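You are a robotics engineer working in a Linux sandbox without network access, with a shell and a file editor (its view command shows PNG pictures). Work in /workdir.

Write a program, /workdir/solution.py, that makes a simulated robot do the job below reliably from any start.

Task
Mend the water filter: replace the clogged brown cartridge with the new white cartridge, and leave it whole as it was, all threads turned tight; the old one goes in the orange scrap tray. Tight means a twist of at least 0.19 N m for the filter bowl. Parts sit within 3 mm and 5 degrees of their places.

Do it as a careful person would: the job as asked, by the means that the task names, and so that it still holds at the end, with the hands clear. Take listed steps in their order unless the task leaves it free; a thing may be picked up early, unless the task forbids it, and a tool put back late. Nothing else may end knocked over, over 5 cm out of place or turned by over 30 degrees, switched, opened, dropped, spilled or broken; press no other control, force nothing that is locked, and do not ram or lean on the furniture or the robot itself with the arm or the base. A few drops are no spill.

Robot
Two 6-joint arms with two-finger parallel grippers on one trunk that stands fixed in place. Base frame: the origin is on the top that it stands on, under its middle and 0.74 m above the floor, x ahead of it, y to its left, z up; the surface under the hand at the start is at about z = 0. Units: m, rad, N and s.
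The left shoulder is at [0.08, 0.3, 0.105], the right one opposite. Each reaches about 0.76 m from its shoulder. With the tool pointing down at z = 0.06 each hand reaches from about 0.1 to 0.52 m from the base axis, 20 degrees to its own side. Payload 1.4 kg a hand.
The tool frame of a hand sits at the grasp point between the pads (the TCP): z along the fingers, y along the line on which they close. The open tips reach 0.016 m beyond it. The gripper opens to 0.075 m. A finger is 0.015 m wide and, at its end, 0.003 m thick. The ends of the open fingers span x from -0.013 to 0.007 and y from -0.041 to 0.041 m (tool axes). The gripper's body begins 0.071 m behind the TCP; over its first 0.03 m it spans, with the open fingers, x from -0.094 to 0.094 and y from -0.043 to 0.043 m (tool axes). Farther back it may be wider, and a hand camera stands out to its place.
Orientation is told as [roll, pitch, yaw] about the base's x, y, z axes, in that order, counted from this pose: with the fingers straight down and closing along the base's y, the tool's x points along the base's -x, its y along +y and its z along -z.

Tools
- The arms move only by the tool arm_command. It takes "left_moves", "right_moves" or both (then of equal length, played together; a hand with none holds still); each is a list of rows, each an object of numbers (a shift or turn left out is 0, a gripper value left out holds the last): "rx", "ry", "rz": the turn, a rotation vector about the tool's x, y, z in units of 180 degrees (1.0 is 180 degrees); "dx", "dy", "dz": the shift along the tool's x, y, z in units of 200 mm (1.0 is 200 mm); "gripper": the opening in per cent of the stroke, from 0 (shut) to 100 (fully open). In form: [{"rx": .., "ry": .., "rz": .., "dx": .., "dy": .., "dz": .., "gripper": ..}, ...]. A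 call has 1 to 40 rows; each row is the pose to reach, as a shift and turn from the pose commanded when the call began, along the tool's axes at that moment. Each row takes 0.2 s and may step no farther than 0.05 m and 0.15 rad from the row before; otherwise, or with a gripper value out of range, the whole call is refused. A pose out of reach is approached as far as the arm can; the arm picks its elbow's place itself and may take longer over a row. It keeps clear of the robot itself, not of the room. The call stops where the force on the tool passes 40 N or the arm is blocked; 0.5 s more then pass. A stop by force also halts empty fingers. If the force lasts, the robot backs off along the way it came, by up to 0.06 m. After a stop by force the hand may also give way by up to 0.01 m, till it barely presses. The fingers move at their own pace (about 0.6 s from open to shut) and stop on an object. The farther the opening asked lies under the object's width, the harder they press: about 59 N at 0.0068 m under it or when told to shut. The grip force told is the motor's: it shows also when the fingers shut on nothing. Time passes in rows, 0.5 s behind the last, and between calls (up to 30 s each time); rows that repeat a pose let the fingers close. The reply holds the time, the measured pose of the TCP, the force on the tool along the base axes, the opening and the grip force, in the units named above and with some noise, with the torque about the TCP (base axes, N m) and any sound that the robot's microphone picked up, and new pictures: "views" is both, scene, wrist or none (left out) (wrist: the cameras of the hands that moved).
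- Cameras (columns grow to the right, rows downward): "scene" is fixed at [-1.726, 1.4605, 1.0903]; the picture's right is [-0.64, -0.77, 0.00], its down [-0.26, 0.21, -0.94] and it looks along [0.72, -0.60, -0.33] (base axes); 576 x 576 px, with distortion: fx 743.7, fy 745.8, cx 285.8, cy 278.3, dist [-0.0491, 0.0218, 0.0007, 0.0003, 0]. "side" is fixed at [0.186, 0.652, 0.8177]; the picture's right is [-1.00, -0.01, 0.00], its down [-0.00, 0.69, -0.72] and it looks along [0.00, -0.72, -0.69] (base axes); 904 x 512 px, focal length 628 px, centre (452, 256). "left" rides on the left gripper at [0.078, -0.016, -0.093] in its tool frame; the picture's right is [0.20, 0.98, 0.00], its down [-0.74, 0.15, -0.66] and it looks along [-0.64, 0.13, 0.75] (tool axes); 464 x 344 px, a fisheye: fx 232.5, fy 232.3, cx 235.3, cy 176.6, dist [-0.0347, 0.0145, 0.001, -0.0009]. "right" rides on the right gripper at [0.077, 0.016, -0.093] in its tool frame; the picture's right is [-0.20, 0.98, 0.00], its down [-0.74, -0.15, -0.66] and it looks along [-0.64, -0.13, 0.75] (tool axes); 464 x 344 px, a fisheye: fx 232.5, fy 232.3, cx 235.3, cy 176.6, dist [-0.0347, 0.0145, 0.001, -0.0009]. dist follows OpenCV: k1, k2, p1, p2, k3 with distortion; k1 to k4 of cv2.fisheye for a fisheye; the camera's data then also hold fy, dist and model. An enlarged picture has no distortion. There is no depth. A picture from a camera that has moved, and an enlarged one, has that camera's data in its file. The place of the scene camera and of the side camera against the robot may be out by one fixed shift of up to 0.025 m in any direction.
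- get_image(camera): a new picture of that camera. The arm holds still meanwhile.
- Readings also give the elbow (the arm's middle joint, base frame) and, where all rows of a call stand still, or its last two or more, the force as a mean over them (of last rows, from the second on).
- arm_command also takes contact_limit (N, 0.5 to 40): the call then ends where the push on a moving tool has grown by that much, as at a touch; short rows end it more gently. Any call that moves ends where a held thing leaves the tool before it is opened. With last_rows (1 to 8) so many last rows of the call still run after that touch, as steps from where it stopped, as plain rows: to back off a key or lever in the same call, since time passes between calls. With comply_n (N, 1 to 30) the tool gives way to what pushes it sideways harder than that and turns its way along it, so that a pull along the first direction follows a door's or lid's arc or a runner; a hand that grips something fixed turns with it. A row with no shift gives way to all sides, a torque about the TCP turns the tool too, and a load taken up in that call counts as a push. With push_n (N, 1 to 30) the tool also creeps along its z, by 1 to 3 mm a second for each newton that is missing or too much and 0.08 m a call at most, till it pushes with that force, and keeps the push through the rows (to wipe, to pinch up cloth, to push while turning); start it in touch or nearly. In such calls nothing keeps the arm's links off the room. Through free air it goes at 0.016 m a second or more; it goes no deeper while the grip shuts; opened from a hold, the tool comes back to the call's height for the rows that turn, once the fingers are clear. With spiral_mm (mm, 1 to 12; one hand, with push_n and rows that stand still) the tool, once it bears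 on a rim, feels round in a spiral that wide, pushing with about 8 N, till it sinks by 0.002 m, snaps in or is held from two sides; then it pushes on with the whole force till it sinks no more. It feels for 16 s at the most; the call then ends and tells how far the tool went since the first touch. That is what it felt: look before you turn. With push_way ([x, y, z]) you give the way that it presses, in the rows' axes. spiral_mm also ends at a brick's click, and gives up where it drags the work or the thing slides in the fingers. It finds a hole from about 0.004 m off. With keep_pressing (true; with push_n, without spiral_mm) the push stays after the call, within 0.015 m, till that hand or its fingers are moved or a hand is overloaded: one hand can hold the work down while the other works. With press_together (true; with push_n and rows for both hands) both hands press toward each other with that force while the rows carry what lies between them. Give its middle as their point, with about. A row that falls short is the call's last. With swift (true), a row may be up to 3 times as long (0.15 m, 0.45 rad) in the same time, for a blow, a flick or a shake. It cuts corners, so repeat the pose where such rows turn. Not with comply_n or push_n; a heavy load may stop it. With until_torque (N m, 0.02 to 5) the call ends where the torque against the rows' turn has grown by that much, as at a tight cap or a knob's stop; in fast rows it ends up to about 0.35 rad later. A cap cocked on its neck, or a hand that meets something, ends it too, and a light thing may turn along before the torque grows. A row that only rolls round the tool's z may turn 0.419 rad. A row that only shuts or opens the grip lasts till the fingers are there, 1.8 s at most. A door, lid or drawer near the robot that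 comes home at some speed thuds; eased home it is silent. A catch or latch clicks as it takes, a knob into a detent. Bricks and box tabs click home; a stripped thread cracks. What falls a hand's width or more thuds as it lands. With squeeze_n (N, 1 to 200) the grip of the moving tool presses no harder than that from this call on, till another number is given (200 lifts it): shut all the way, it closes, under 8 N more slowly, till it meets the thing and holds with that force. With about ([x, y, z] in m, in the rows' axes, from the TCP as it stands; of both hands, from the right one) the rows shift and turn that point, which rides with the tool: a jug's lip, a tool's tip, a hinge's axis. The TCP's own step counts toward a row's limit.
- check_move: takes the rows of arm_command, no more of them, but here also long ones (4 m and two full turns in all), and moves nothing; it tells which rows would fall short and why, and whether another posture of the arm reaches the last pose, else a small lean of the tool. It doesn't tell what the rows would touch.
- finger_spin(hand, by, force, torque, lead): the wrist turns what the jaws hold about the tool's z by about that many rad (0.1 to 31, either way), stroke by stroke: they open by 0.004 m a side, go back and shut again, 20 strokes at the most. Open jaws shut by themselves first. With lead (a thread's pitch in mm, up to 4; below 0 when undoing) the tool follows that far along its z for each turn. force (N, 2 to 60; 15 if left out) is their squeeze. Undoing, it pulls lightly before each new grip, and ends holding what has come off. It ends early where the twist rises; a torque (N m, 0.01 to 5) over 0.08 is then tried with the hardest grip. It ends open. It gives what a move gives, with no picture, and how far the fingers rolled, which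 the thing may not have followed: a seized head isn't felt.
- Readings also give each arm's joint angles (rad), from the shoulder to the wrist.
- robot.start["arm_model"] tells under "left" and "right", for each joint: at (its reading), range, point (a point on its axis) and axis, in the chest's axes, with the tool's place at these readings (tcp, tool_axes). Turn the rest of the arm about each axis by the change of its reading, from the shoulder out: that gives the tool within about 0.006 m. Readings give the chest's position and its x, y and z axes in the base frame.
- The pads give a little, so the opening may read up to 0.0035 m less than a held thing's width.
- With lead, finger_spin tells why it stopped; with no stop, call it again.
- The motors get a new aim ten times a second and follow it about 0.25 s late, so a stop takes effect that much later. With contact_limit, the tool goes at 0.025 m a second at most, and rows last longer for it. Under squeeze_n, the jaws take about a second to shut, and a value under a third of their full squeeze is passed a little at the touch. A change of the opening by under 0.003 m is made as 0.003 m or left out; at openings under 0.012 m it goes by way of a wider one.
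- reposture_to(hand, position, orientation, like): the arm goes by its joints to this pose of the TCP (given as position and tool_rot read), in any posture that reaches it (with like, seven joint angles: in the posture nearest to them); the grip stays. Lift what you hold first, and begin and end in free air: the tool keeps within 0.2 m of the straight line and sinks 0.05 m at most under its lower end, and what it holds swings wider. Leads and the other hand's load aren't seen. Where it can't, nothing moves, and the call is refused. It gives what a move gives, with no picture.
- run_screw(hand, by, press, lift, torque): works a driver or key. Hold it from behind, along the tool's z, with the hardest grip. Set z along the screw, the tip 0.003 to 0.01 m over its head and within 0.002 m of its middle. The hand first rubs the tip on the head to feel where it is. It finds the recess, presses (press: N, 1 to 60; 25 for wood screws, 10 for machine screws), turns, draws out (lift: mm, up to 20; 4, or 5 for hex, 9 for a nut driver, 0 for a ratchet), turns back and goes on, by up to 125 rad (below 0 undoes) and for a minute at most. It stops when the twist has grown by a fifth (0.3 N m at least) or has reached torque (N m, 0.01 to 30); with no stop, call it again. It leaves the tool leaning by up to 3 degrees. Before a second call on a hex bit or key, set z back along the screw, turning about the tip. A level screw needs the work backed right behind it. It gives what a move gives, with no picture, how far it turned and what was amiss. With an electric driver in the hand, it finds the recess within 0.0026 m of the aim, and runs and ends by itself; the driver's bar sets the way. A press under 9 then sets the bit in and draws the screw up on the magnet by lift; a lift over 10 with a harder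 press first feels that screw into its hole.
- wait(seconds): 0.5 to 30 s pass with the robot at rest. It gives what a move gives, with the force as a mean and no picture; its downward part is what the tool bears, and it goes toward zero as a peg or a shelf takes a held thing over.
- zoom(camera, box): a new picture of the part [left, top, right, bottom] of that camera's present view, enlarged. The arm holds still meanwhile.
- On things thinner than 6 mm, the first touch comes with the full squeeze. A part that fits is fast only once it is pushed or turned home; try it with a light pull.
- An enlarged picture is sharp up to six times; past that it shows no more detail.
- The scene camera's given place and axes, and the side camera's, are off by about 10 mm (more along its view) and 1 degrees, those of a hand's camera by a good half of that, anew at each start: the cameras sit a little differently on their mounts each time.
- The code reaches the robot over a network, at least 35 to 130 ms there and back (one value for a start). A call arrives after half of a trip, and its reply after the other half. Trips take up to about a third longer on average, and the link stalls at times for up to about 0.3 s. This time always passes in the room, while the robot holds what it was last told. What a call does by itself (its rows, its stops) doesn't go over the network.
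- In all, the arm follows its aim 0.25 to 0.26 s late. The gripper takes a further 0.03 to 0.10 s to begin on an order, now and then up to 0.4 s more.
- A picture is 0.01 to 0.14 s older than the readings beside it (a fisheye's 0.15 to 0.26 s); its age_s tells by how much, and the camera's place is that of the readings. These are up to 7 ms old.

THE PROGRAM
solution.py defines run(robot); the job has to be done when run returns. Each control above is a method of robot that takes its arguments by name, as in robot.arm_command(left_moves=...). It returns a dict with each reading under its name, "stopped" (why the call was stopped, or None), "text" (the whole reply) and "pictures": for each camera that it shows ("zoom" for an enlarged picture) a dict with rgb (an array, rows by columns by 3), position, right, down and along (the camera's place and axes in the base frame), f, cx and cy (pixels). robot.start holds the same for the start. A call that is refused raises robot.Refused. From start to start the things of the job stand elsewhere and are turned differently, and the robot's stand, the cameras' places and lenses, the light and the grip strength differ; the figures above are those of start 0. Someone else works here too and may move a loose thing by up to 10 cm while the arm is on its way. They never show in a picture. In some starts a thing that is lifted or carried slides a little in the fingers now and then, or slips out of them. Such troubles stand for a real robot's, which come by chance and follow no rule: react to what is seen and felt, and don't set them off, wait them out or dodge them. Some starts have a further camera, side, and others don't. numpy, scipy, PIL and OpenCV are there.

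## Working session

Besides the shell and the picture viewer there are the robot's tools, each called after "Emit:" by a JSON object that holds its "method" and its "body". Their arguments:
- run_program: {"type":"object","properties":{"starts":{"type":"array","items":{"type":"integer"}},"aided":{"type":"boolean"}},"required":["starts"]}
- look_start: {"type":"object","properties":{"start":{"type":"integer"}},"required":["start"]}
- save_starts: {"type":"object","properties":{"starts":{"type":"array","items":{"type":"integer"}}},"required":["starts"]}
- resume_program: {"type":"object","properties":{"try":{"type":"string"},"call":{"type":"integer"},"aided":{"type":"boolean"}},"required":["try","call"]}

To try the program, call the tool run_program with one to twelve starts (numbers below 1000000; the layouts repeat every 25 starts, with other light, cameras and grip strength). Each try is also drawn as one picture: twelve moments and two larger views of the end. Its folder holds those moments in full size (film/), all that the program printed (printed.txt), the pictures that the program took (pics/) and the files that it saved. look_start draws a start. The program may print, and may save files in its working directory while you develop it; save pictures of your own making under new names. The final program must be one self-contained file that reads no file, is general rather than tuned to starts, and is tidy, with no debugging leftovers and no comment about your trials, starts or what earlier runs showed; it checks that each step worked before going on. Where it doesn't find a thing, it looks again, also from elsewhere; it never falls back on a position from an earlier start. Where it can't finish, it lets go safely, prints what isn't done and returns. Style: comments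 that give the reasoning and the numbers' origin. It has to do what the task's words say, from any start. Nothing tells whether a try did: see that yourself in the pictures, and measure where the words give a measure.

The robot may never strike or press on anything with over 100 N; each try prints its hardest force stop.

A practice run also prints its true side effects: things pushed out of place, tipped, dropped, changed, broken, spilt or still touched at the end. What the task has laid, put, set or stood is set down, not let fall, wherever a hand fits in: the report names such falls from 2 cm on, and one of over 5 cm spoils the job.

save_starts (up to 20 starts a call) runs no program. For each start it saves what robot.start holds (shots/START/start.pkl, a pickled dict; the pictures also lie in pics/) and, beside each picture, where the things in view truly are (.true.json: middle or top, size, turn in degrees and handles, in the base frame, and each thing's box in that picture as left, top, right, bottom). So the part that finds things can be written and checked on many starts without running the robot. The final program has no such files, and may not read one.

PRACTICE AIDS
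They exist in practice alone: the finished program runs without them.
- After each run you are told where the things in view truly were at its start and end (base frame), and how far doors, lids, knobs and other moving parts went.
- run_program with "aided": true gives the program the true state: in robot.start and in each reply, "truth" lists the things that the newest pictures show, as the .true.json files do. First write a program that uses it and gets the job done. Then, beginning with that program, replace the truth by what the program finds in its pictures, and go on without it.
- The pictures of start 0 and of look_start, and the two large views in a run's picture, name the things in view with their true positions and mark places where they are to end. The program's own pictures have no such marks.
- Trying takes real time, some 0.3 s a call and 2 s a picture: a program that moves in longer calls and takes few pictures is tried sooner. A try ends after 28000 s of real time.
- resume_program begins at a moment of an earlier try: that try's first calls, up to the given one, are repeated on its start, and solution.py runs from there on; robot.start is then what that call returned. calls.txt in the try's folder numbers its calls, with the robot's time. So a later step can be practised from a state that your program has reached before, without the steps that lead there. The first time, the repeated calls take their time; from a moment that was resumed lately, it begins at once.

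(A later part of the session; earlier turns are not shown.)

```bash
cd /workdir; cat src/p6.py src/dev0.py src/x4.py src/x0.py
```

```text
# ---------------------------------------------------------------- planning

# A hold: how high over the underside of what is lifted the fingers pinch it, and how far they tilt.
Hold = namedtuple("Hold", "height tilt")
PINCH = np.array([0.0015, 0, 0.01])  # the point between the pads that goes on a part's axis, 0.007 from the tips
AMPLE, ENOUGH = 0.035, 0.01  # clearances
# The soft wrist bears a hard pull or push only if that goes through its pitch axis,
# which lies 0.24 behind the tips and 0.044 aside.
STRAIGHT = 10 * DEG
PRESS = Hold(0.008, STRAIGHT)  # the hold on the mesh, with the tips just off the cartridge under it
FROM_BELOW = Hold(0.021, STRAIGHT)  # the hold on the brown cartridge, counted from its spigot's tip
UPSIDE_DOWN = (BROWN.height + SPIGOT) * UP, np.diag([1.0, -1.0, -1.0])
HANDS = "the two hands"  # where the brown cartridge and its mesh go to be parted


def grasp(hold, yaw):
    """The tool's pose from the middle of the underside of what it holds."""
    R = leaning(yaw, hold.tilt)
    return hold.height * UP - R @ PINCH, R


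def holds(parts):
    """Ways to take these parts, the best first. A tilt lets the camera see under them."""
    if parts[0] is BOWL:  # as low as it goes with the cap and the knob 0.011 from the palm
        ways = (0.075, 30), (0.07, 37), (0.065, 45), (0.058, 52), (0.047, 60)
        return [Hold(height, tilt * DEG) for height, tilt in ways]
    if parts[-1] is LOWER_MESH:
        height, tilts = Pile(parts).level(LOWER_MESH) + PRESS.height, (10, 25, 36)
    elif len(parts) > 1:  # the pads bear on the wider mesh over the lowest cartridge
        height, tilts = Pile(parts).level(RESIN if RESIN in parts else parts[0]) + 0.016, (30, 15, 42, 0)
    else:
        height, tilts = 0.012, (25, 10, 0, 36, -15)
    return [Hold(height, tilt * DEG) for tilt in tilts]


def stand_off(parts, hold):
    """How far the hand draws back until its tips are 0.025 over the parts or beside them."""
    return min(0.06 / max(abs(np.sin(hold.tilt)), 0.01), (Pile(parts).top - hold.height + 0.039) / np.cos(hold.tilt))


def lift_of(parts, pile):
    """How far parts rise to come clear of a pile: the bowl has to pass the strainer's spigot at 0.155."""
    return 0.14 if parts[0] is BOWL and isinstance(pile, Pile) and BASE in pile.parts else 0.045


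def openings(arm, target, bottom, hold, back, lift):
    """The yaws round a place, 9 degrees apart, and how clear the hand is at each as it comes, lifts and goes."""
    turns = np.arange(-126, 127, 9) * DEG
    p, R = grasp(hold, arm.azimuth(bottom) + turns)
    p = bottom + np.stack([p, backed((p, R), back / 2)[0], backed((p, R), back)[0], p + lift / 2 * UP, p + lift * UP])
    R = np.broadcast_to(R, p.shape + (3,))
    clear = np.minimum(arm.clearance(p, R, target, FULL_OPENING).min(0), AMPLE) - 0.002 * abs(turns)
    for failed in arm.failed:  # what went wrong is tried again only if nothing else is left
        unlike = norm((arm.joints((p, R)) - failed) * LEVER, axis=-1).min(0)
        clear -= (0.002 + 0.9 * np.maximum(clear - 1.3 * ENOUGH, 0)) * np.exp(-(unlike / 0.07)**2)
    return arm.azimuth(bottom) + turns, clear


def access(arm, target, bottom, parts, hold):
    """The clearance and the yaw with which an arm can best take or leave parts whose underside is at bottom."""
    yaws, clear = openings(arm, target, bottom, hold, stand_off(parts, hold), lift_of(parts, target))
    return clear.max(), yaws[clear.argmax()]


def seat_on(target, parts):
    """Where the underside of parts comes to lie on a pile or in the tray."""
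    height = target.floor if isinstance(target, Tray) else Pile(target.parts + parts).level(parts[0])
    return target.pose[0] + height * UP


def vantage(arms, place):
    """The arm and the pose for a close look at a place. At a tilt of -25 the camera is right over it."""
    yaws, tilts = np.array(list(itertools.product(range(0, 360, 15), range(-25, 30, 10)))).T * DEG
    p, R = backed(shifted(grasp(Hold(0.04, tilts), yaws), place), 0.09)
    clear = np.array([np.minimum(arm.clearance(p, R), -1 if arm.held else AMPLE) for arm in arms])
    i, k = np.unravel_index(np.argmax(clear - 0.01 * tilts), clear.shape)
    if clear[i, k] < ENOUGH:
        raise Blocked("no hand gets a close look")
    return arms[i], (p[k], R[k])


def flip(arms, pile):
    """How to right a fallen pile: the arm, its hold and yaw, and the load and the hold as which it is then set down.

    The fingers pinch its middle and turn it about their closing line. The table leaves them a quarter turn
    at a time, from one tilt to the opposite. Without room for that, the pile is first moved into the open.
    """
    choices, nearer = [], postures(pile.parts)[int(pile.tip > np.pi / 2)]
    for arm, tilt in itertools.product(arms, np.arange(-48, 57, 8) * DEG):
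        hold = Hold(pile.pivot[2], tilt)
        yaws, clear = openings(arm, pile, pile.pose[0], hold, 0.085, 0.045)
        for load, turn in itertools.product((nearer, Fallen(pile.parts, pile.tip)), (0, np.pi)):
            after = Hold(load.pivot[2], tilt + np.cos(turn) * (pile.tip - load.tip))
            square = (np.cos(yaws - turn - bearing(pile.pose[1][:, 0])) > np.cos(5 * DEG)) | (pile.tip > 170 * DEG)
            if square.any() and -49 * DEG < after.tilt < 57 * DEG:
                k = np.argmax(np.where(square, clear, -1))
                merit = clear[k] + (clear[k] > 0) * (load is nearer) - 0.005 * max(abs(tilt), abs(after.tilt))
                choices.append((merit, arm, hold, yaws[k], load, after, turn))
    merit, arm, hold, yaw, load, after, turn = max(choices, key=lambda choice: choice[0])
    if merit < -ENOUGH / 2:
        raise Trouble(f"neither hand gets at the fallen {pile.name}")
    load.pose = inverse(grasp(after, turn))
    return arm, hold, yaw, load, after


def ratchet(arms, pile):
    """The arm, hold and yaws for the widest clear strokes on the knob, in whole flats of 45 degrees."""
    choices = []
    for arm, tilt in itertools.product(arms, (36, 42, 30, 48, 55)):
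        hold = Hold(BOWL_CAP + 0.012, tilt * DEG)
        yaws, clear = openings(arm, pile, pile.pose[0] + (BOWL_SEAT + 0.003) * UP, hold, 0.06, 0.015)
        for flats in (1, 2, 3):
            for first in range(len(yaws) - 5 * flats):
                least = clear[first:first + 5 * flats + 1].min()
                choices.append((least + 0.012 * flats * (least > 2 * ENOUGH), arm, hold, yaws[first], flats * 45 * DEG))
    score, *choice = max(choices, key=lambda c: c[0])
    if score < 0:
        raise Trouble("neither hand can turn the knob")
    return choice


def meeting(arm):
    """The place and the yaw at which an arm best holds its load level for the other to pull at it.

    The elbows swing out backward for this, so near the wall the hands have to meet further ahead.
    """
    xs, ys, zs, turns = np.arange(0.12, 0.3, 0.02), (0, -0.05, 0.05), (0.3, 0.35, 0.4), (0, -20, 20)
    grid = np.array(list(itertools.product(xs, ys, zs, turns)))
    yaws = bearing(arm.other.foot - arm.foot) + grid[:, 3] * DEG
    clear = AMPLE
    for hand, yaw in ((arm, yaws), (arm.other, yaws + np.pi)):
        for back in (0.02, 0.06, 0.1):
            pose = grid[:, :3] - back * heading(yaw), leaning(yaw, 90 * DEG + STRAIGHT)
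            clear = np.minimum(clear, hand.clearance(*pose, HANDS, FULL_OPENING))
    k = np.argmax(clear - 0.02 * norm(grid[:, :3] - [0.16, 0, 0.35], axis=1) - 1e-4 * abs(grid[:, 3]))
    if clear[k] < 0:
        raise Trouble("there is no room for the hands to meet")
    return grid[k, :3], yaws[k]


# DEV ONLY
import pickle, time, os, traceback, glob
np.set_printoptions(precision=1, suppress=True, linewidth=250)
PARTS={p.name:p for p in CLOGGED+[WHITE]}
class D: n=0; t=0; views=[]; out=None; truth=None; depth=0
def say(*a):
    D.out=D.out or open('dev.txt','w'); print('%4d %6.1f'%(D.n,D.t),' '*D.depth,*a,file=D.out,flush=True)
def mm(v): return '['+' '.join('%.1f'%(x*1000) for x in v)+']'
def dg(v): return '['+' '.join('%.1f'%(x/DEG) for x in v)+']'
def tstr(T,keys=None):
    return ' '.join('%s(%d %d %d t%d%s)'%(t['name'].replace('clogged ','').replace('filter ','').replace('orange scrap ','')[:4],*np.round(np.array(t['centre'])*1000),t['tilt'],' y%d'%t['yaw'] if 'bowl' in t['name'] else '') for t in sorted([t for t in T if 'centre' in t and 'leaflet' not in t['name']],key=lambda t:t['centre'][2]))
class Proxy:
    def __init__(s,r): s.r=r; s.start=r.start; s.Refused=r.Refused
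    def __getattr__(s,name):
        def f(**kw):
            D.n+=1; r=getattr(s.r,name)(**kw); D.t=r.get('t',D.t); D.last=r
            if 'truth' in r: D.truth=r['truth']
            if name=='check_move' and 'every row is in reach' not in r['text']: say('CHECK',r['text'][:300].replace('\n',' '))
            if name=='arm_command':
                extra=[l for l in r['text'].split('\n') if not any(l.startswith(k) for k in('t:','left_','right_','chest','left joints allow','right joints allow','stops so far','head pan'))]
                if extra or r['stopped']: say('NOTE',r['stopped'],extra)
            return r
        return f
_play=play
def play(moves, gripper=None, **options):
    r=_play(moves,gripper,**options)
    for a in moves: say('.',a.side[0],'n%d'%len(moves[a]),'' if gripper is None else 'g%d'%gripper,*options.values(),'p',mm(a.pose[0]),'aim-p',mm(a.aim[0]-a.pose[0]),dg(rotvec(a.aim[1]@a.pose[1].T)),'F',a.force,'T',mm(a.torque),'gap %.1f'%(a.gap*1000),*['Y%d/%d'%(t['yaw'],t['centre'][2]*1000) for t in D.truth or [] if 'bowl' in t['name'] and 'centre' in t])
    return r
_fit=View.fit
def flat(x): return dict(vars(x.shape),lie=(x.p,x.R)) if isinstance(x,Laid) else vars(x)
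def fit(s,shape,pose,spread,*a,**k):
    r=_fit(s,shape,pose,spread,*a,**k)
    if hasattr(s,'rec'):
        s.rec['fits'].append((flat(shape),pose,r.pose,r.match,r.length,[(flat(x),p) for x,p in s.screens],spread,a,k))
        if not D.quiet and not(traceback.extract_stack()[-2].name=='search' and r.match<0.5): say('fit %.2f L%.2f'%(r.match,r.length),'at',mm(r.pose[0]),'moved',mm(r.pose[0]-pose[0]),'lean',dg(r.pose[1][:2,2]),'<-',traceback.extract_stack()[-2].name)
    return r
View.fit=fit; D.quiet=False
_look=Job.look
def look(s,arm,at=None):
    v=_look(s,arm,at); pic=dict(D.last['pictures'][arm.side])
    v.rec=dict(n=D.n,side=arm.side,pic=pic,gap=arm.gap,camera=arm.camera,given=arm.given_camera,tint=arm.table_tint,fits=[],truth=D.last.get('truth')); D.views.append(v.rec)
    if D.last.get('truth') and not D.quiet: say('LOOK',arm.side[0],tstr(D.last['truth']))
    return v
Job.look=look
def desc(x):
    if isinstance(x,Arm): return x.side
    if isinstance(x,(Pile,Tray)): return x.name+(' tip%d'%round(x.tip/DEG) if x.tip else '')
    if isinstance(x,Hold): return 'h%.3f/t%d'%(x.height,round(x.tilt/DEG))
    if isinstance(x,list): return '+'.join(p.name[:3] for p in x)
    if isinstance(x,float): return '%.4f'%x
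    if isinstance(x,Part): return x.name
    return ''
def traced(name):
    g=getattr(Job,name)
    def f(s,*a):
        say('>',name,*[desc(x) for x in a]); D.depth+=1; q=D.quiet; D.quiet=q or name in('survey','seek')
        try: r=g(s,*a)
        except Trouble as e: say('! TROUBLE',e); raise
        finally: D.depth-=1; D.quiet=q
        if name in('parting','lower','lifts','twist'): say('<',name,desc(r) or r)
        return r
    setattr(Job,name,f)
for _n in 'tumble examine regrip inspect survey seek lose take set_aside scrap stack pull_apart unscrew tighten recover parting lower lifts press twist withdraw close_in centre seat'.split(): traced(_n)
def pstate(p): return p and dict(vars(p),parts=[x.name for x in p.parts])
def pload(d):
    if not d: return None
    p=Fallen([WHITE],1) if d.get('tip') else Pile([]); vars(p).update(d); p.parts=[PARTS[n] for n in d['parts']]; return p
SKIP=('astray','base','robot','room','arms','filter','tray','leaflet','piles','other','held','hold')
_step=Job.step
def step(s):
    st=dict(n=D.n,start=s.robot.start,piles=[pstate(p) for p in s.piles],tray=s.tray.pose,leaflet=s.leaflet.pose,job={k:v for k,v in vars(s).items() if k not in SKIP},
            arms=[(pstate(a.held),a.hold and tuple(a.hold),{k:v for k,v in vars(a).items() if k not in SKIP}) for a in s.arms])
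    pickle.dump(st,open('state_%d.pkl'%D.n,'wb')); say('STEP',[desc(p.parts) for p in s.piles],[a.held and desc(a.held.parts) for a in s.arms])
    if STOP_AT and STOP_AT(s): raise SystemExit
    return _step(s)
Job.step=step; STOP_AT=None
_run=run
def run(robot):
    r=Proxy(robot); t0=time.time()
    if robot.start.get('t',0)>1:
        st=pickle.load(open(open('/workdir/resume.txt').read().strip(),'rb')); D.n=st['n']; r.start=st['start']
        def survey(s):
            s.piles=[pload(p) for p in st['piles']]; s.filter=s.piles[0]; s.tray.pose=st['tray']; s.leaflet.pose=st['leaflet']; vars(s).update(st['job'])
            for a,(h,hold,v) in zip(s.arms,st['arms']): vars(a).update(v); a.held=pload(h); a.hold=hold and Hold(*hold)
            for a in s.arms:
                a.note(robot.start)
                if norm(a.pose[0]-a.aim[0])>0.02: a.aim=a.pose
            for th in (s.tray,s.leaflet,*s.piles): s.place(th,th.pose)
            s.room['wall']=wall_behind(s.filter.pose,s.leaflet.pose)
        Job.survey=survey
    try: _run(r)
    except SystemExit: pass
    except Exception: say(traceback.format_exc()); print(traceback.format_exc()[-600:])
    finally: pickle.dump(D.views,open('views.pkl','wb')); say('END real %.0f cpu %.0f'%(time.time()-t0,time.process_time()))
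# DEV: tips some loads onto the table, then lets the program cope
MAX_FAILURES, MAX_STEPS = 3, 60
def alltruth(s):
    T={}
    for cam in('scene','left','right'):
        for t in s.robot.get_image(camera=cam).get('truth',[]):
            if 'centre' in t: T[t['name'],tuple(t['centre'])]=t
    return list(T.values())
def tipover(s,arm,rng):
    pile=arm.held; places=s.places*[1,1,0]
    bodies=[b for k,b in s.room.items() if k!='table']+[h.base for h in s.arms]
    space=np.min([s.places[:,2]]+[b(places+0.005*UP) for b in bodies],0)
    P=places[(space>0.09)&(norm(places-arm.foot,axis=1)<0.42)]
    if not len(P): return
    s.rest(arm.other); least=rng.choice([75,75,100])
    for k in range(4000):
        p=P[rng.integers(len(P))]+rng.uniform(0.025,0.045+k*3e-5)*UP; yaw=arm.azimuth(p)+rng.normal(0,0.7)
        R=leaning(yaw,rng.uniform(-75,100)*DEG)@yawed(rng.normal(0,1.2))
        tip=np.arccos((R@arm.held.pose[1])[2,2])
        if tip<(least if k<2000 else 70)*DEG: continue
        if CARBON in pile.parts and tip>95*DEG: continue
        if arm.clearance(p,R)>0.012: break
    parts=pile.parts; pile.parts=[x if x is not CARBON else RESIN for x in parts]
    try: arm.travel((p,R))
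    finally: pile.parts=parts
    say('TIP %.0f at'%(tip/DEG),mm(p))
    arm.grip(FULL_OPENING); arm.held=None; s.robot.wait(seconds=2)
    arm.play(arm.line(shifted(arm.aim,0.09*UP))); arm.grip(0,SQUEEZE); arm.held=pile
    say('TRUTH',tstr(alltruth(s)))
    raise Trouble('dropped on purpose')
_deliver=Job.deliver
def deliver(s,arm):
    if not hasattr(D,'rng'):
        D.rng=np.random.default_rng(int(abs(s.robot.start['left_position'][2]*7e4+s.robot.start['right_position'][1]*1e4))); D.todo=[str(k) for k in D.rng.choice(KINDS,DROPS,replace=False)]; say('TODO',D.todo)
    k=desc(arm.held.parts)
    if k in D.todo and not arm.other.held:
        D.todo.remove(k); tipover(s,arm,D.rng)
    return _deliver(s,arm)
Job.deliver=deliver
KINDS,DROPS=['bow','res+upp+car+str','bro+low','whi+low','whi+low','whi'],2
MAX_FAILURES = 3
MAX_STEPS = 34
```

```bash
cd /workdir; sed -n 690,870p runs/066_start407/dev.txt | cut -c1-210 | grep -v "^.\{12\} *fit" | head -150
```

```text
 556  757.7   > close_in left white cartridge tip161   0.0850
 557  759.6    . l n5  p [177.9 139.1 113.8] aim-p [-0.7 -2.6 -0.2] [-0.5 0.3 0.2] F [-0.9  1.1 -1.7] T [60.0 -20.0 -70.0] gap 74.8 Y75/73
 558  759.6    LOOK l tray(222 -350 14 t0) whit(165 91 16 t180) resi(436 276 16 t0) mesh(436 276 34 t0) carb(436 275 51 t0) brow(165 -71 58 t0) top (436 275 69 t0) bowl(284 227 73 t0 y75) mesh(165 -71 76 t0)
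 558  759.6    ! TROUBLE the white cartridge was lost from sight
 558  759.6   ! TROUBLE the white cartridge was lost from sight
 558  759.6  > recover
 558  759.6  STEP ['bas+bro+low', 'bow', 'res+upp+car+str', 'whi'] [None, None]
 558  759.6  > tumble white cartridge tip161
 559  760.9   . l n1 g100 200 p [177.8 138.8 114.0] aim-p [-0.6 -2.3 -0.4] [-0.3 0.3 0.2] F [-1.2  1.5 -1.8] T [60.0 10.0 -40.0] gap 74.8 Y75/73
 561  762.1   . l n2  p [179.6 141.0 109.4] aim-p [-0.4 2.7 -1.6] [1.1 -0.1 -0.5] F [-1.1  1.7 -1.8] T [-70.0 -30.0 40.0] gap 74.8 Y75/73
 562  762.1   LOOK l tray(222 -350 14 t0) whit(165 91 16 t180) resi(436 276 16 t0) mesh(436 276 34 t0) carb(436 275 51 t0) brow(165 -71 58 t0) top (436 275 69 t0) bowl(284 227 73 t0 y75) mesh(165 -71 76 t0)
 562  762.1   ! TROUBLE the white cartridge isn't in sight
 562  762.1  > recover
 562  762.1  > seek white cartridge tip161
 564  771.3   . l n35  p [320.4 298.9 329.4] aim-p [-0.4 1.1 0.6] [0.0 0.2 0.7] F [-0.3 -0.5 -1.4] T [50.0 -30.0 -100.0] gap 74.8 Y75/73
 567  774.6   . l n12  p [207.9 86.1 332.5] aim-p [1.2 0.9 -2.5] [0.8 0.3 -0.1] F [-0.6  1.2 -2.7] T [-60.0 -10.0 -20.0] gap 74.8 Y75/73
 570  781.3   . l n29  p [207.2 86.4 331.3] aim-p [1.9 0.6 -1.3] [0.9 -0.4 -0.2] F [ 1.9  0.9 -0.5] T [-10.0 60.0 20.0] gap 74.8 Y75/73
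 573  784.5   . l n12  p [321.2 300.8 331.0] aim-p [-1.2 -0.8 -1.0] [-0.0 0.1 0.2] F [-0.3 -0.6 -3.8] T [30.0 -40.0 -30.0] gap 74.8 Y75/73
 576  787.8   . l n12  p [209.7 515.0 331.0] aim-p [-0.6 -2.0 -1.0] [-0.3 0.2 0.3] F [-0.2  0.8 -3.8] T [70.0 -60.0 -20.0] gap 74.8 Y75/73
 579  794.4   . l n29  p [206.4 515.6 329.0] aim-p [2.7 -2.6 1.0] [-0.3 -0.5 -0.0] F [ 1.6 -0.8 -1. ] T [80.0 40.0 -10.0] gap 74.8 Y75/73
 582  798.8   . l n18  p [319.7 449.5 329.7] aim-p [0.1 0.5 0.3] [0.9 0.8 -0.2] F [-1.7  0.6 -3.8] T [-40.0 -40.0 10.0] gap 74.8 Y75/73
 584  802.2   . r n13  p [320.2 -300.0 326.2] aim-p [-0.2 0.0 3.8] [1.2 -1.1 -0.0] F [ 0.5 -1.2  2.3] T [-50.0 80.0 20.0] gap 75.1 Y75/73
 587  805.5   . r n12  p [210.5 -86.1 327.6] aim-p [-1.4 -0.9 2.4] [0.2 -0.2 0.6] F [ 1.7 -0.7  1.5] T [-40.0 -30.0 -30.0] gap 75.1 Y75/73
 590  812.1   . r n29  p [207.0 -85.5 325.9] aim-p [2.1 -1.5 4.1] [0.1 -1.4 -0.1] F [ 0.3 -1.9 -2.2] T [10.0 50.0 10.0] gap 75.1 Y75/73
 593  815.4   . r n12  p [319.3 -298.5 325.9] aim-p [0.7 -1.5 4.1] [0.5 -0.9 -0.4] F [-0.5  0.3 -3.9] T [-40.0 50.0 20.0] gap 75.1 Y75/73
 596  818.6   . r n12  p [212.9 -512.3 332.6] aim-p [-3.8 -0.7 -2.6] [0.5 -0.3 -0.6] F [-0.6  1.7 -3.2] T [-40.0 -50.0 30.0] gap 75.1 Y75/73
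 599  825.2   . r n29  p [208.6 -511.8 328.6] aim-p [0.5 -1.2 1.4] [0.2 -1.1 -0.0] F [ 0.5 -1.7  0.9] T [0.0 60.0 10.0] gap 75.1 Y75/73
 602  829.6   . r n18  p [321.7 -448.5 330.0] aim-p [-1.9 -1.5 0.0] [-0.2 0.3 -0.1] F [-1.8  0.4 -3.1] T [20.0 -120.0 20.0] gap 75.1 Y75/73
 602  829.6   > examine white cartridge tip161 white cartridge tip180  
 604  852.5    . r n27  p [193.7 53.7 129.1] aim-p [1.1 -0.2 0.9] [-0.5 -0.4 -0.5] F [-2.3 -3.2 -1.3] T [60.0 20.0 50.0] gap 75.1 Y75/73
 605  852.5  STEP ['bas+bro+low', 'bow', 'res+upp+car+str', 'whi'] [None, None]
 605  852.5  > tumble white cartridge tip180
 607  862.0   . r n30  p [320.3 -445.9 326.0] aim-p [-0.5 -4.1 4.0] [-0.9 -0.8 -0.0] F [ 1.1  0.7 -2.4] T [40.0 20.0 30.0] gap 75.1 Y75/73
 608  862.8   . l n1 g100 200 p [319.7 449.7 330.5] aim-p [0.1 0.3 -0.5] [0.6 0.6 -0.2] F [-0.6  0.3 -0.5] T [-30.0 -40.0 0.0] gap 74.8 Y75/73
 610  869.5   . l n29  p [95.5 136.5 85.4] aim-p [1.9 3.1 -1.2] [0.2 -0.4 0.2] F [ 1.2 -0.1  0.9] T [30.0 50.0 -50.0] gap 74.8 Y75/73
 611  869.5   LOOK l tray(222 -350 14 t0) whit(165 91 16 t180) resi(436 276 16 t0) mesh(436 276 34 t0) carb(436 275 51 t0) brow(165 -71 58 t0) top (436 275 69 t0) bowl(284 227 73 t0 y75) mesh(165 -71 76 t0)
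 611  869.5   > close_in left white cartridge tip180   0.0850
 612  871.5    . l n5  p [91.3 110.0 89.3] aim-p [1.1 -0.9 1.5] [-0.2 -0.5 0.0] F [-1.6 -0.1 -0.9] T [50.0 50.0 0.0] gap 74.8 Y75/73
 613  871.5    LOOK l tray(222 -350 14 t0) whit(165 91 16 t180) resi(436 276 16 t0) mesh(436 276 34 t0) carb(436 275 51 t0) brow(165 -71 58 t0) top (436 275 69 t0) bowl(284 227 73 t0 y75) mesh(165 -71 76 t0)
 614  873.2    . l n5  p [114.4 96.9 67.0] aim-p [-1.4 -0.6 -1.0] [0.4 0.6 -0.5] F [-2.5 -1.7  1.8] T [0.0 -80.0 40.0] gap 74.8 Y75/73
 615  873.2    LOOK l tray(222 -350 14 t0) whit(165 91 16 t180) resi(436 276 16 t0) mesh(436 276 34 t0) carb(436 275 51 t0) brow(165 -71 58 t0) top (436 275 69 t0) bowl(284 227 73 t0 y75) mesh(165 -71 76 t0)
 616  875.0    . l n5  p [134.0 86.1 47.3] aim-p [0.1 -0.8 -0.8] [0.1 0.2 -0.3] F [-1.6  0.6  1.8] T [0.0 -40.0 30.0] gap 74.8 Y75/73
 617  875.0    LOOK l tray(222 -350 14 t0) whit(165 91 16 t180) resi(436 276 16 t0) mesh(436 276 34 t0) carb(436 275 51 t0) brow(165 -71 58 t0) top (436 275 69 t0) bowl(284 227 73 t0 y75) mesh(165 -71 76 t0)
 618  876.1    . l n2  p [136.6 87.6 49.6] aim-p [0.4 2.2 -1.2] [0.9 -0.0 -0.3] F [-2.1 -1.3  0.4] T [-40.0 -20.0 50.0] gap 74.8 Y75/73
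 619  876.1    LOOK l tray(222 -350 14 t0) whit(165 91 16 t180) resi(436 276 16 t0) mesh(436 276 34 t0) carb(436 275 51 t0) brow(165 -71 58 t0) top (436 275 69 t0) bowl(284 227 73 t0 y75) mesh(165 -71 76 t0)
 620  877.6    . l n4  p [151.1 80.5 38.1] aim-p [-0.6 -0.9 -1.6] [-0.0 0.2 -0.5] F [-1.8  0.1  2.3] T [20.0 0.0 70.0] gap 74.8 Y75/73
 621  877.6    LOOK l tray(222 -350 14 t0) whit(165 91 16 t180) resi(436 276 16 t0) mesh(436 276 34 t0) carb(436 275 51 t0) brow(165 -71 58 t0) top (436 275 69 t0) bowl(284 227 73 t0 y75) mesh(165 -71 76 t0)
 622  879.6   . l n1 g0 30 p [150.7 80.3 36.8] aim-p [-0.2 -0.7 -0.3] [0.1 0.1 -0.4] F [-0.2  3.1 -0.7] T [-10.0 0.0 70.0] gap 51.0 Y75/73
 623  881.4   . l n6  p [149.3 79.2 81.6] aim-p [1.1 2.5 0.2] [0.3 0.1 0.2] F [ 1.4  0.3 -3.6] T [10.0 -10.0 -20.0] gap 51.0 Y75/73
 623  881.4  > recover
 623  881.4  STEP ['bas+bro+low', 'bow', 'res+upp+car+str'] ['whi', None]
 623  881.4  > set_aside left
 626  894.5   . l n44  p [77.6 666.9 75.1] aim-p [0.1 -0.3 2.3] [-1.0 0.0 -0.1] F [-2.6 -3.3 -0.8] T [90.0 20.0 10.0] gap 51.0 Y75/73
 627  894.5   LOOK l tray(222 -350 14 t0) resi(436 276 16 t0) mesh(436 276 34 t0) carb(436 275 51 t0) brow(165 -71 58 t0) whit(77 660 64 t91) top (436 275 69 t0) bowl(284 227 73 t0 y75) mesh(165 -71 76 t0)
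 628  895.8   . l n3  p [77.5 667.5 65.4] aim-p [-0.3 -0.5 -2.8] [-0.2 -0.5 0.0] F [ 0.2 -0.6  1.3] T [40.0 60.0 10.0] gap 51.0 Y75/73
 628  895.8   > lower left 0.0600
 629  896.6    . l n1  p [77.7 667.4 63.7] aim-p [-0.5 -0.4 -3.6] [-0.2 -0.5 0.0] F [ 0.  -0.3  1.2] T [0.0 110.0 0.0] gap 51.0 Y75/73
 630  897.4    . l n1  p [77.0 667.0 60.7] aim-p [0.2 -0.0 -3.1] [-0.2 -0.5 -0.0] F [ 0.8 -1.1  2.2] T [20.0 70.0 50.0] gap 51.0 Y75/73
 631  898.2    . l n1  p [77.2 667.2 57.6] aim-p [0.0 -0.2 -2.5] [-0.1 -0.6 0.0] F [-0.1 -0.7  1.4] T [20.0 40.0 10.0] gap 51.0 Y75/73
 632  899.0    . l n1  p [77.3 666.8 55.6] aim-p [-0.1 0.2 -3.0] [-0.1 -0.6 0.1] F [-0.2  0.   1.9] T [-10.0 50.0 -30.0] gap 51.0 Y75/73
 633  899.8    . l n1  p [77.2 666.7 53.2] aim-p [0.0 0.3 -3.1] [-0.1 -0.6 0.1] F [-1.3 -0.3  1.9] T [20.0 80.0 20.0] gap 51.0 Y75/73
 634  900.6    . l n1  p [77.6 666.6 50.3] aim-p [-0.4 0.4 -2.7] [-0.0 -0.6 0.2] F [-0.7 -0.3  2.3] T [0.0 60.0 -30.0] gap 51.0 Y75/73
 635  901.4    . l n1  p [77.5 666.6 48.3] aim-p [-0.3 0.4 -3.2] [-0.1 -0.6 0.1] F [ 0.  -0.4  1.1] T [10.0 60.0 -20.0] gap 51.0 Y75/73
 636  902.2    . l n1  p [76.7 666.6 45.5] aim-p [0.5 0.4 -2.9] [-0.1 -0.6 0.0] F [ 0.  -0.7  1.2] T [20.0 80.0 -10.0] gap 51.0 Y75/73
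 637  903.0    . l n1  p [77.0 667.5 42.9] aim-p [0.2 -0.5 -2.8] [-0.2 -0.5 0.1] F [-0.1 -1.3  1.2] T [60.0 40.0 20.0] gap 51.0 Y75/73
 638  903.8    . l n1  p [77.4 667.3 39.6] aim-p [-0.2 -0.3 -2.0] [-0.1 -0.6 0.1] F [-0.3 -0.5  0.8] T [0.0 50.0 10.0] gap 51.0 Y75/73
 639  904.6    . l n1  p [77.7 667.1 37.6] aim-p [-0.5 -0.1 -2.5] [-0.0 -0.6 0.1] F [-0.2 -0.9  0.9] T [10.0 70.0 -20.0] gap 51.0 Y75/73
 640  905.4    . l n1  p [77.8 666.6 34.6] aim-p [-0.6 0.4 -2.0] [0.1 -0.6 0.2] F [-0.2 -1.2  2.5] T [0.0 70.0 10.0] gap 51.0 Y75/73
 641  906.2    . l n1  p [77.7 666.9 32.1] aim-p [-0.5 0.1 -2.0] [0.0 -0.6 0.2] F [-0.4 -1.3  1. ] T [40.0 30.0 20.0] gap 51.0 Y75/73
 642  907.0    . l n1  p [78.1 667.2 30.2] aim-p [-0.9 -0.2 -2.6] [-0.0 -0.6 0.3] F [-0.5 -0.4  1.3] T [10.0 70.0 10.0] gap 51.0 Y75/73
 643  907.8    . l n1  p [77.9 667.0 27.7] aim-p [-0.7 -0.0 -2.6] [0.0 -0.6 0.2] F [-0.4 -0.5  0.8] T [-10.0 50.0 -10.0] gap 51.0 Y75/73
 644  908.6    . l n1  p [77.5 667.3 26.1] aim-p [-0.3 -0.3 -3.5] [0.0 -0.6 0.2] F [-0.1 -0.1  5.2] T [-140.0 -270.0 120.0] gap 51.0 Y75/73
 645  909.4    . l n1  p [77.8 667.1 25.6] aim-p [-0.6 -0.1 -5.5] [-0.0 -0.6 0.3] F [ 3.3  5.1 12. ] T [-780.0 -1420.0 530.0] gap 51.0 Y75/73
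 645  909.4   < lower 0.0398
 646  909.4   LOOK l tray(222 -350 14 t0) whit(77 659 16 t91) resi(436 276 16 t0) mesh(436 276 34 t0) carb(436 275 51 t0) brow(165 -71 58 t0) top (436 275 69 t0) bowl(284 227 73 t0 y75) mesh(165 -71 76 t0)
 646  909.4   > withdraw left
 647  910.4    . l n1  p [78.3 667.6 26.6] aim-p [-0.8 -0.6 -0.9] [-0.1 0.0 -0.1] F [-2.7 -3.1  0.7] T [70.0 30.0 10.0] gap 51.0 Y75/73
 648  911.9    NOTE None ['heard: thud, thud']
 648  911.9    . l n1 g100 200 p [78.0 667.1 25.8] aim-p [-0.5 -0.1 -0.1] [0.0 -0.1 0.1] F [ 0.  -0.1  1.1] T [-60.0 10.0 20.0] gap 75.1 Y75/73
 649  913.9    NOTE None ['heard: thud']
 649  913.9    . l n7  p [112.3 660.5 61.3] aim-p [-0.2 -1.6 3.1] [0.1 -0.5 0.6] F [-0.3  0.1 -2.5] T [10.0 70.0 -50.0] gap 75.1 Y75/73
 650  913.9   LOOK l whit(593 486 -723 t160) tray(222 -350 14 t0) resi(436 276 16 t0) mesh(436 276 34 t0) carb(436 275 51 t0) brow(165 -71 58 t0) top (436 275 69 t0) bowl(284 227 73 t0 y75) mesh(165 -71 76 t0)
 650  913.9   ! TROUBLE the white cartridge lies 78 degrees off the way it was seen
 650  913.9  > recover
 650  913.9  STEP ['bas+bro+low', 'bow', 'res+upp+car+str', 'whi'] [None, None]
 650  913.9  > tumble white cartridge tip90
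 651  916.0   . l n1 g100 200 p [112.3 660.4 61.5] aim-p [-0.2 -1.5 2.9] [0.1 -0.5 0.6] F [ 0.   0.7 -1.2] T [30.0 30.0 -30.0] gap 75.1 Y75/73
 653  921.6   . l n23  p [82.4 643.9 119.3] aim-p [0.1 -1.1 1.0] [0.1 -0.4 -0.5] F [-0.3 -0.7 -1.7] T [70.0 20.0 -10.0] gap 75.1 Y75/73
 654  921.6   LOOK l whit(593 486 -723 t160) tray(222 -350 14 t0) resi(436 276 16 t0) mesh(436 276 34 t0) carb(436 275 51 t0) brow(165 -71 58 t0) top (436 275 69 t0) bowl(284 227 73 t0 y75) mesh(165 -71 76 t0)
 654  921.6   ! TROUBLE the white cartridge isn't in sight
 654  921.6  > recover
 654  921.6  > seek white cartridge tip90
 656  928.0   . l n23  p [317.8 301.8 328.8] aim-p [2.2 -1.8 1.2] [-0.4 -0.6 -0.0] F [0.7 0.7 2.4] T [20.0 60.0 0.0] gap 75.1 Y75/73
 659  931.2   . l n12  p [209.5 88.1 333.8] aim-p [-0.4 -1.1 -3.8] [0.6 -0.0 -0.2] F [ 0.1  2.1 -4.2] T [-60.0 -20.0 0.0] gap 75.1 Y75/73
 662  937.9   . l n29  p [206.9 87.5 332.5] aim-p [2.2 -0.5 -2.5] [0.9 -0.8 0.1] F [ 0.9 -0.3  2.3] T [-50.0 80.0 -20.0] gap 75.1 Y75/73
 665  941.1   . l n12  p [319.6 301.7 331.0] aim-p [0.4 -1.7 -1.0] [0.0 -0.3 0.4] F [-1.5 -0.4 -3. ] T [40.0 10.0 20.0] gap 75.1 Y75/73
 668  944.4   . l n12  p [210.0 514.9 332.1] aim-p [-0.9 -1.9 -2.1] [-0.3 0.2 0.3] F [ 1.  -0.9  1.3] T [30.0 0.0 -30.0] gap 75.1 Y75/73
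 671  951.1   . l n29  p [208.5 516.0 330.5] aim-p [0.6 -3.0 -0.5] [-0.2 -0.5 0.2] F [0.8 0.1 0.9] T [70.0 40.0 -10.0] gap 75.1 Y75/73
 674  955.5   . l n18  p [321.9 449.9 332.4] aim-p [-2.1 0.1 -2.4] [0.7 0.8 0.0] F [-2.  -0.4 -3. ] T [0.0 -100.0 -40.0] gap 75.1 Y75/73
 676  958.8   . r n13  p [319.2 -298.2 326.2] aim-p [0.8 -1.8 3.8] [1.0 -1.1 -0.0] F [ 0.  -1.6  2.1] T [-80.0 80.0 30.0] gap 75.1 Y75/73
 679  962.1   . r n12  p [211.6 -84.4 328.8] aim-p [-2.5 -2.6 1.2] [0.0 -0.1 0.5] F [ 0.1 -0.3 -0.5] T [70.0 -20.0 0.0] gap 75.1 Y75/73
 682  968.7   . r n29  p [207.8 -86.1 326.7] aim-p [1.3 -0.9 3.3] [0.2 -1.2 -0.2] F [-1.  -0.3  0.2] T [0.0 90.0 40.0] gap 75.1 Y75/73
 685  972.0   . r n12  p [320.7 -297.9 328.2] aim-p [-0.7 -2.1 1.8] [0.6 -0.9 -0.8] F [2.1 0.2 2.5] T [0.0 40.0 80.0] gap 75.1 Y75/73
 688  975.2   . r n12  p [210.9 -512.3 333.0] aim-p [-1.8 -0.7 -3.0] [0.5 -0.3 -0.4] F [-1.5  0.4 -2.8] T [-30.0 -60.0 10.0] gap 75.1 Y75/73
```

```bash
cd /workdir; cat dev/v.py; cat dev/q41.py | head -40; grep -n "class Laid" -A22 src/p3.py
```

```text
# v.py run n1 n2 ... : overlays of the fits in these pictures
exec(open('/workdir/dev/off.py').read()); use('p1','p2','p3','p4','p5')
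def load(run):
    return pickle.load(open(glob.glob(f'/workdir/runs/{run}*/views.pkl')[0],'rb'))
class FA: pass
def mkview(r):
    a=FA(); a.gap=r['gap']; a.camera=r['camera']; a.given_camera=r['given']; a.table_tint=r['tint']; return View(a,r['pic'])
if __name__=='__main__':
    R={r['n']:r for r in load(sys.argv[1])}; ims=[]; k=float(__import__('os').environ.get('K',1.4))
    for n in sys.argv[2:]:
        n,_,w=n.partition(':'); r=R[min(R,key=lambda m:abs(m-int(n)))]; v=mkview(r); im=up(v.rgb,k); F=r['fits']
        if w: F=[F[int(i)] for i in w.split(',') if i!='x']
        for i,f in enumerate(F):
            v.screens=[(Shape(**s),p) for s,p in f[5]]; dots(im,v.outline(Shape(**f[0]),f[2],np.zeros(3),.003)[0],k,[(255,255,0),(255,0,255),(0,255,255),(255,0,0)][i%4],10)
        cv2.putText(im,'%d %s'%(r['n'],' '.join('%.2f'%f[3] for f in F)),(5,20),0,.6,(0,255,0),2); ims.append(im)
    sheet(ims,3 if len(ims)>4 else 2)
import glob,re
for d in sorted(glob.glob('runs/0[3-9][0-9]_start*')):
    try: L=open(d+'/dev.txt').read().split('\n')
    except Exception: continue
    for i,l in enumerate(L):
        if 'left the tool' in l and 'NOTE' in l:
            st=[x for x in L[:i] if 'STEP' in x]; act=[x for x in L[:i] if re.search(r'> (take|stack|set_aside|scrap|pull_apart|unscrew|tighten)',x)]
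            p=re.search(r'p \[([^]]*)\]',L[i+1])
            nxt=[x for x in L[i:] if 'LOOK' in x]
            odd=set()
            for x in nxt[:3]:
                for m in re.finditer(r'(\w+) ?\((-?\d+) (-?\d+) (-?\d+) t(\d+)',x):
                    if int(m[5])>12 and int(m[4])<60 and not (m[1]=='brow' and int(m[4])==20): odd.add('%s t%s z%s'%(m[1],m[5],m[4]))
            pr=open(d+'/printed.txt').read().strip().split('\n')
            print(d[5:],l.split()[0],act[-1][13:60].strip() if act else '','z',p and p[1].split()[-1],sorted(odd),'|',pr[-1][:50])
60:class Laid:
61-    """A shape that has been shifted and turned."""
62-
63-    def __init__(self, shape, pose):
64-        self.shape, (self.p, self.R) = shape, pose
65-
66-    def edges(self, eye, step):
67-        points, tangents = self.shape.edges((eye - self.p) @ self.R, step)
68-        return self.p + points @ self.R.T, tangents @ self.R.T
69-
70-    def hides(self, points, eye):
71-        return self.shape.hides((points - self.p) @ self.R, (eye - self.p) @ self.R)
72-
73-
74-def drum(radius, bottom, top):
75-    return Shape([(radius, bottom, top)], [(radius, bottom), (radius, top)], [(radius, bottom, top)])
76-
77-
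78-def polygon(corners, closed=True):
79-    corners = np.array(corners, float)
80-    return Shape(lines=list(zip(corners, np.roll(corners, -1, 0)))[:None if closed else -1])
81-
82-
```

```bash
cd /workdir; ls runs/066_start407 runs/066_start407/pics | head -40; ls runs/066_start407/pics | wc -l; ls runs/066_start407/film; cat runs/066_start407/calls.txt | sed -n '625,630p;645,651p' | cut -c1-200
```

```text
runs/066_start407:
calls.txt
dev.txt
film
film.png
pics
printed.txt
solution.py
state_241.pkl
state_272.pkl
state_327.pkl
state_357.pkl
state_378.pkl
state_400.pkl
state_41.pkl
state_423.pkl
state_429.pkl
state_449.pkl
state_507.pkl
state_527.pkl
state_550.pkl
state_558.pkl
state_605.pkl
state_623.pkl
state_650.pkl
views.pkl

runs/066_start407/pics:
000_left.json
000_left.png
000_right.json
000_right.png
000_scene.json
000_scene.png
000_side.json
000_side.png
005_left.json
005_left.png
008_left.json
008_left.png
568
00_0s.png
01_49s.png
02_121s.png
03_173s.png
04_268s.png
05_368s.png
06_538s.png
07_709s.png
08_893s.png
09_1051s.png
10_1298s.png
11_1521s.png
625 893.1 s arm_command
626 894.5 s arm_command
627 894.6 s get_image
628 895.8 s arm_command
629 896.6 s arm_command
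630 897.4 s arm_command
645 909.4 s arm_command
646 909.5 s get_image
647 910.4 s arm_command
648 911.9 s arm_command
649 913.9 s arm_command
650 914.0 s get_image
651 916.0 s arm_command
```

```bash
cd /workdir; python3 -c "
from PIL import Image
import glob
fs=[glob.glob('runs/066_start407/pics/%d_left.png'%n)[0] for n in (627,646,650)]
ims=[Image.open(f).resize((696,516)) for f in fs]+[Image.open('runs/066_start407/film/08_893s.png').resize((696,516))]
o=Image.new('RGB',(1392,1032))
for i,m in enumerate(ims): o.paste(m,(696*(i%2),516*(i//2)))
o.save('pics/m.png')"
```

```text
Traceback (most recent call last):
  File "<string>", line 4, in <module>
    fs=[glob.glob('runs/066_start407/pics/%d_left.png'%n)[0] for n in (627,646,650)]
        ~~~~~~~~~~~~~~~~~~~~~~~~~~~~~~~~~~~~~~~~~~~~~~~~~^^^
IndexError: list index out of range
```

View /workdir/pics/m.png

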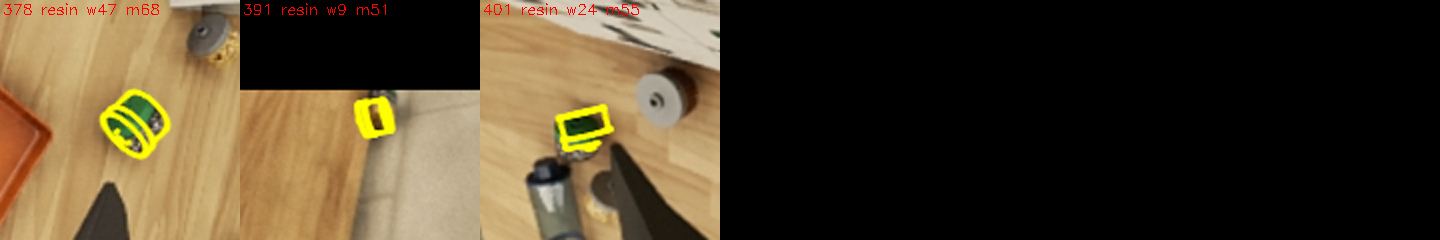

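```bash
cd /workdir; ls runs/066_start407/pics | grep png | tr '\n' ' ' | cut -c1-4000 | tail -c 1800
```

```text
t.png 522_left.png 526_left.png 531_right.png 534_right.png 537_right.png 540_right.png 543_right.png 546_right.png 552_right.png 556_right.png 558_right.png 560_right.png 562_right.png 564_right.png 566_right.png 568_right.png 571_right.png 576_right.png 592_right.png 596_right.png 603_left.png 605_left.png 609_left.png 612_left.png 615_left.png 618_left.png 621_left.png 624_left.png 628_left.png 633_right.png 636_right.png 639_right.png 642_right.png 645_right.png 648_right.png 654_right.png 660_left.png 662_left.png 664_left.png 666_left.png 668_left.png 670_left.png 677_left.png 696_left.png 700_left.png 704_left.png 707_left.png 710_left.png 713_left.png 717_left.png 720_left.png 723_left.png 728_right.png 731_right.png 734_right.png 737_right.png 740_right.png 743_right.png 749_left.png 752_left.png 755_left.png 758_left.png 761_left.png 764_left.png 767_left.png 772_right.png 775_right.png 778_right.png 781_right.png 784_right.png 787_right.png 791_right.png 796_left.png 799_left.png 802_left.png 805_left.png 808_left.png 811_left.png 815_left.png 820_right.png 823_right.png 826_right.png 829_right.png 832_right.png 835_right.png 840_left.png 843_left.png 846_left.png 850_left.png 853_left.png 856_left.png 859_left.png 864_right.png 867_right.png 870_right.png 873_right.png 876_right.png 879_right.png 882_right.png 888_left.png 891_left.png 894_left.png 897_left.png 900_left.png 903_left.png 906_left.png 911_right.png 914_right.png 917_right.png 920_right.png 923_right.png 926_right.png 932_left.png 935_left.png 938_left.png 941_left.png 944_left.png 947_left.png 950_left.png 955_right.png 958_right.png 961_right.png 964_right.png 967_right.png 970_right.png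 973_right.png 979_left.png 982_left.png 985_left.png 988_left.png 991_left.png 994_left.png 997_left.png 
```

```bash
cd /workdir; python3 -c "
from PIL import Image
import glob
fs=[glob.glob('runs/066_start407/pics/%d_left.png'%n)[0] for n in (677,696,700)]
ims=[Image.open(f).resize((696,516)) for f in fs]+[Image.open('runs/066_start407/film/08_893s.png').resize((696,516))]
o=Image.new('RGB',(1392,1032))
for i,m in enumerate(ims): o.paste(m,(696*(i%2),516*(i//2)))
o.save('pics/m.png')"
```

```text
(no output)
```

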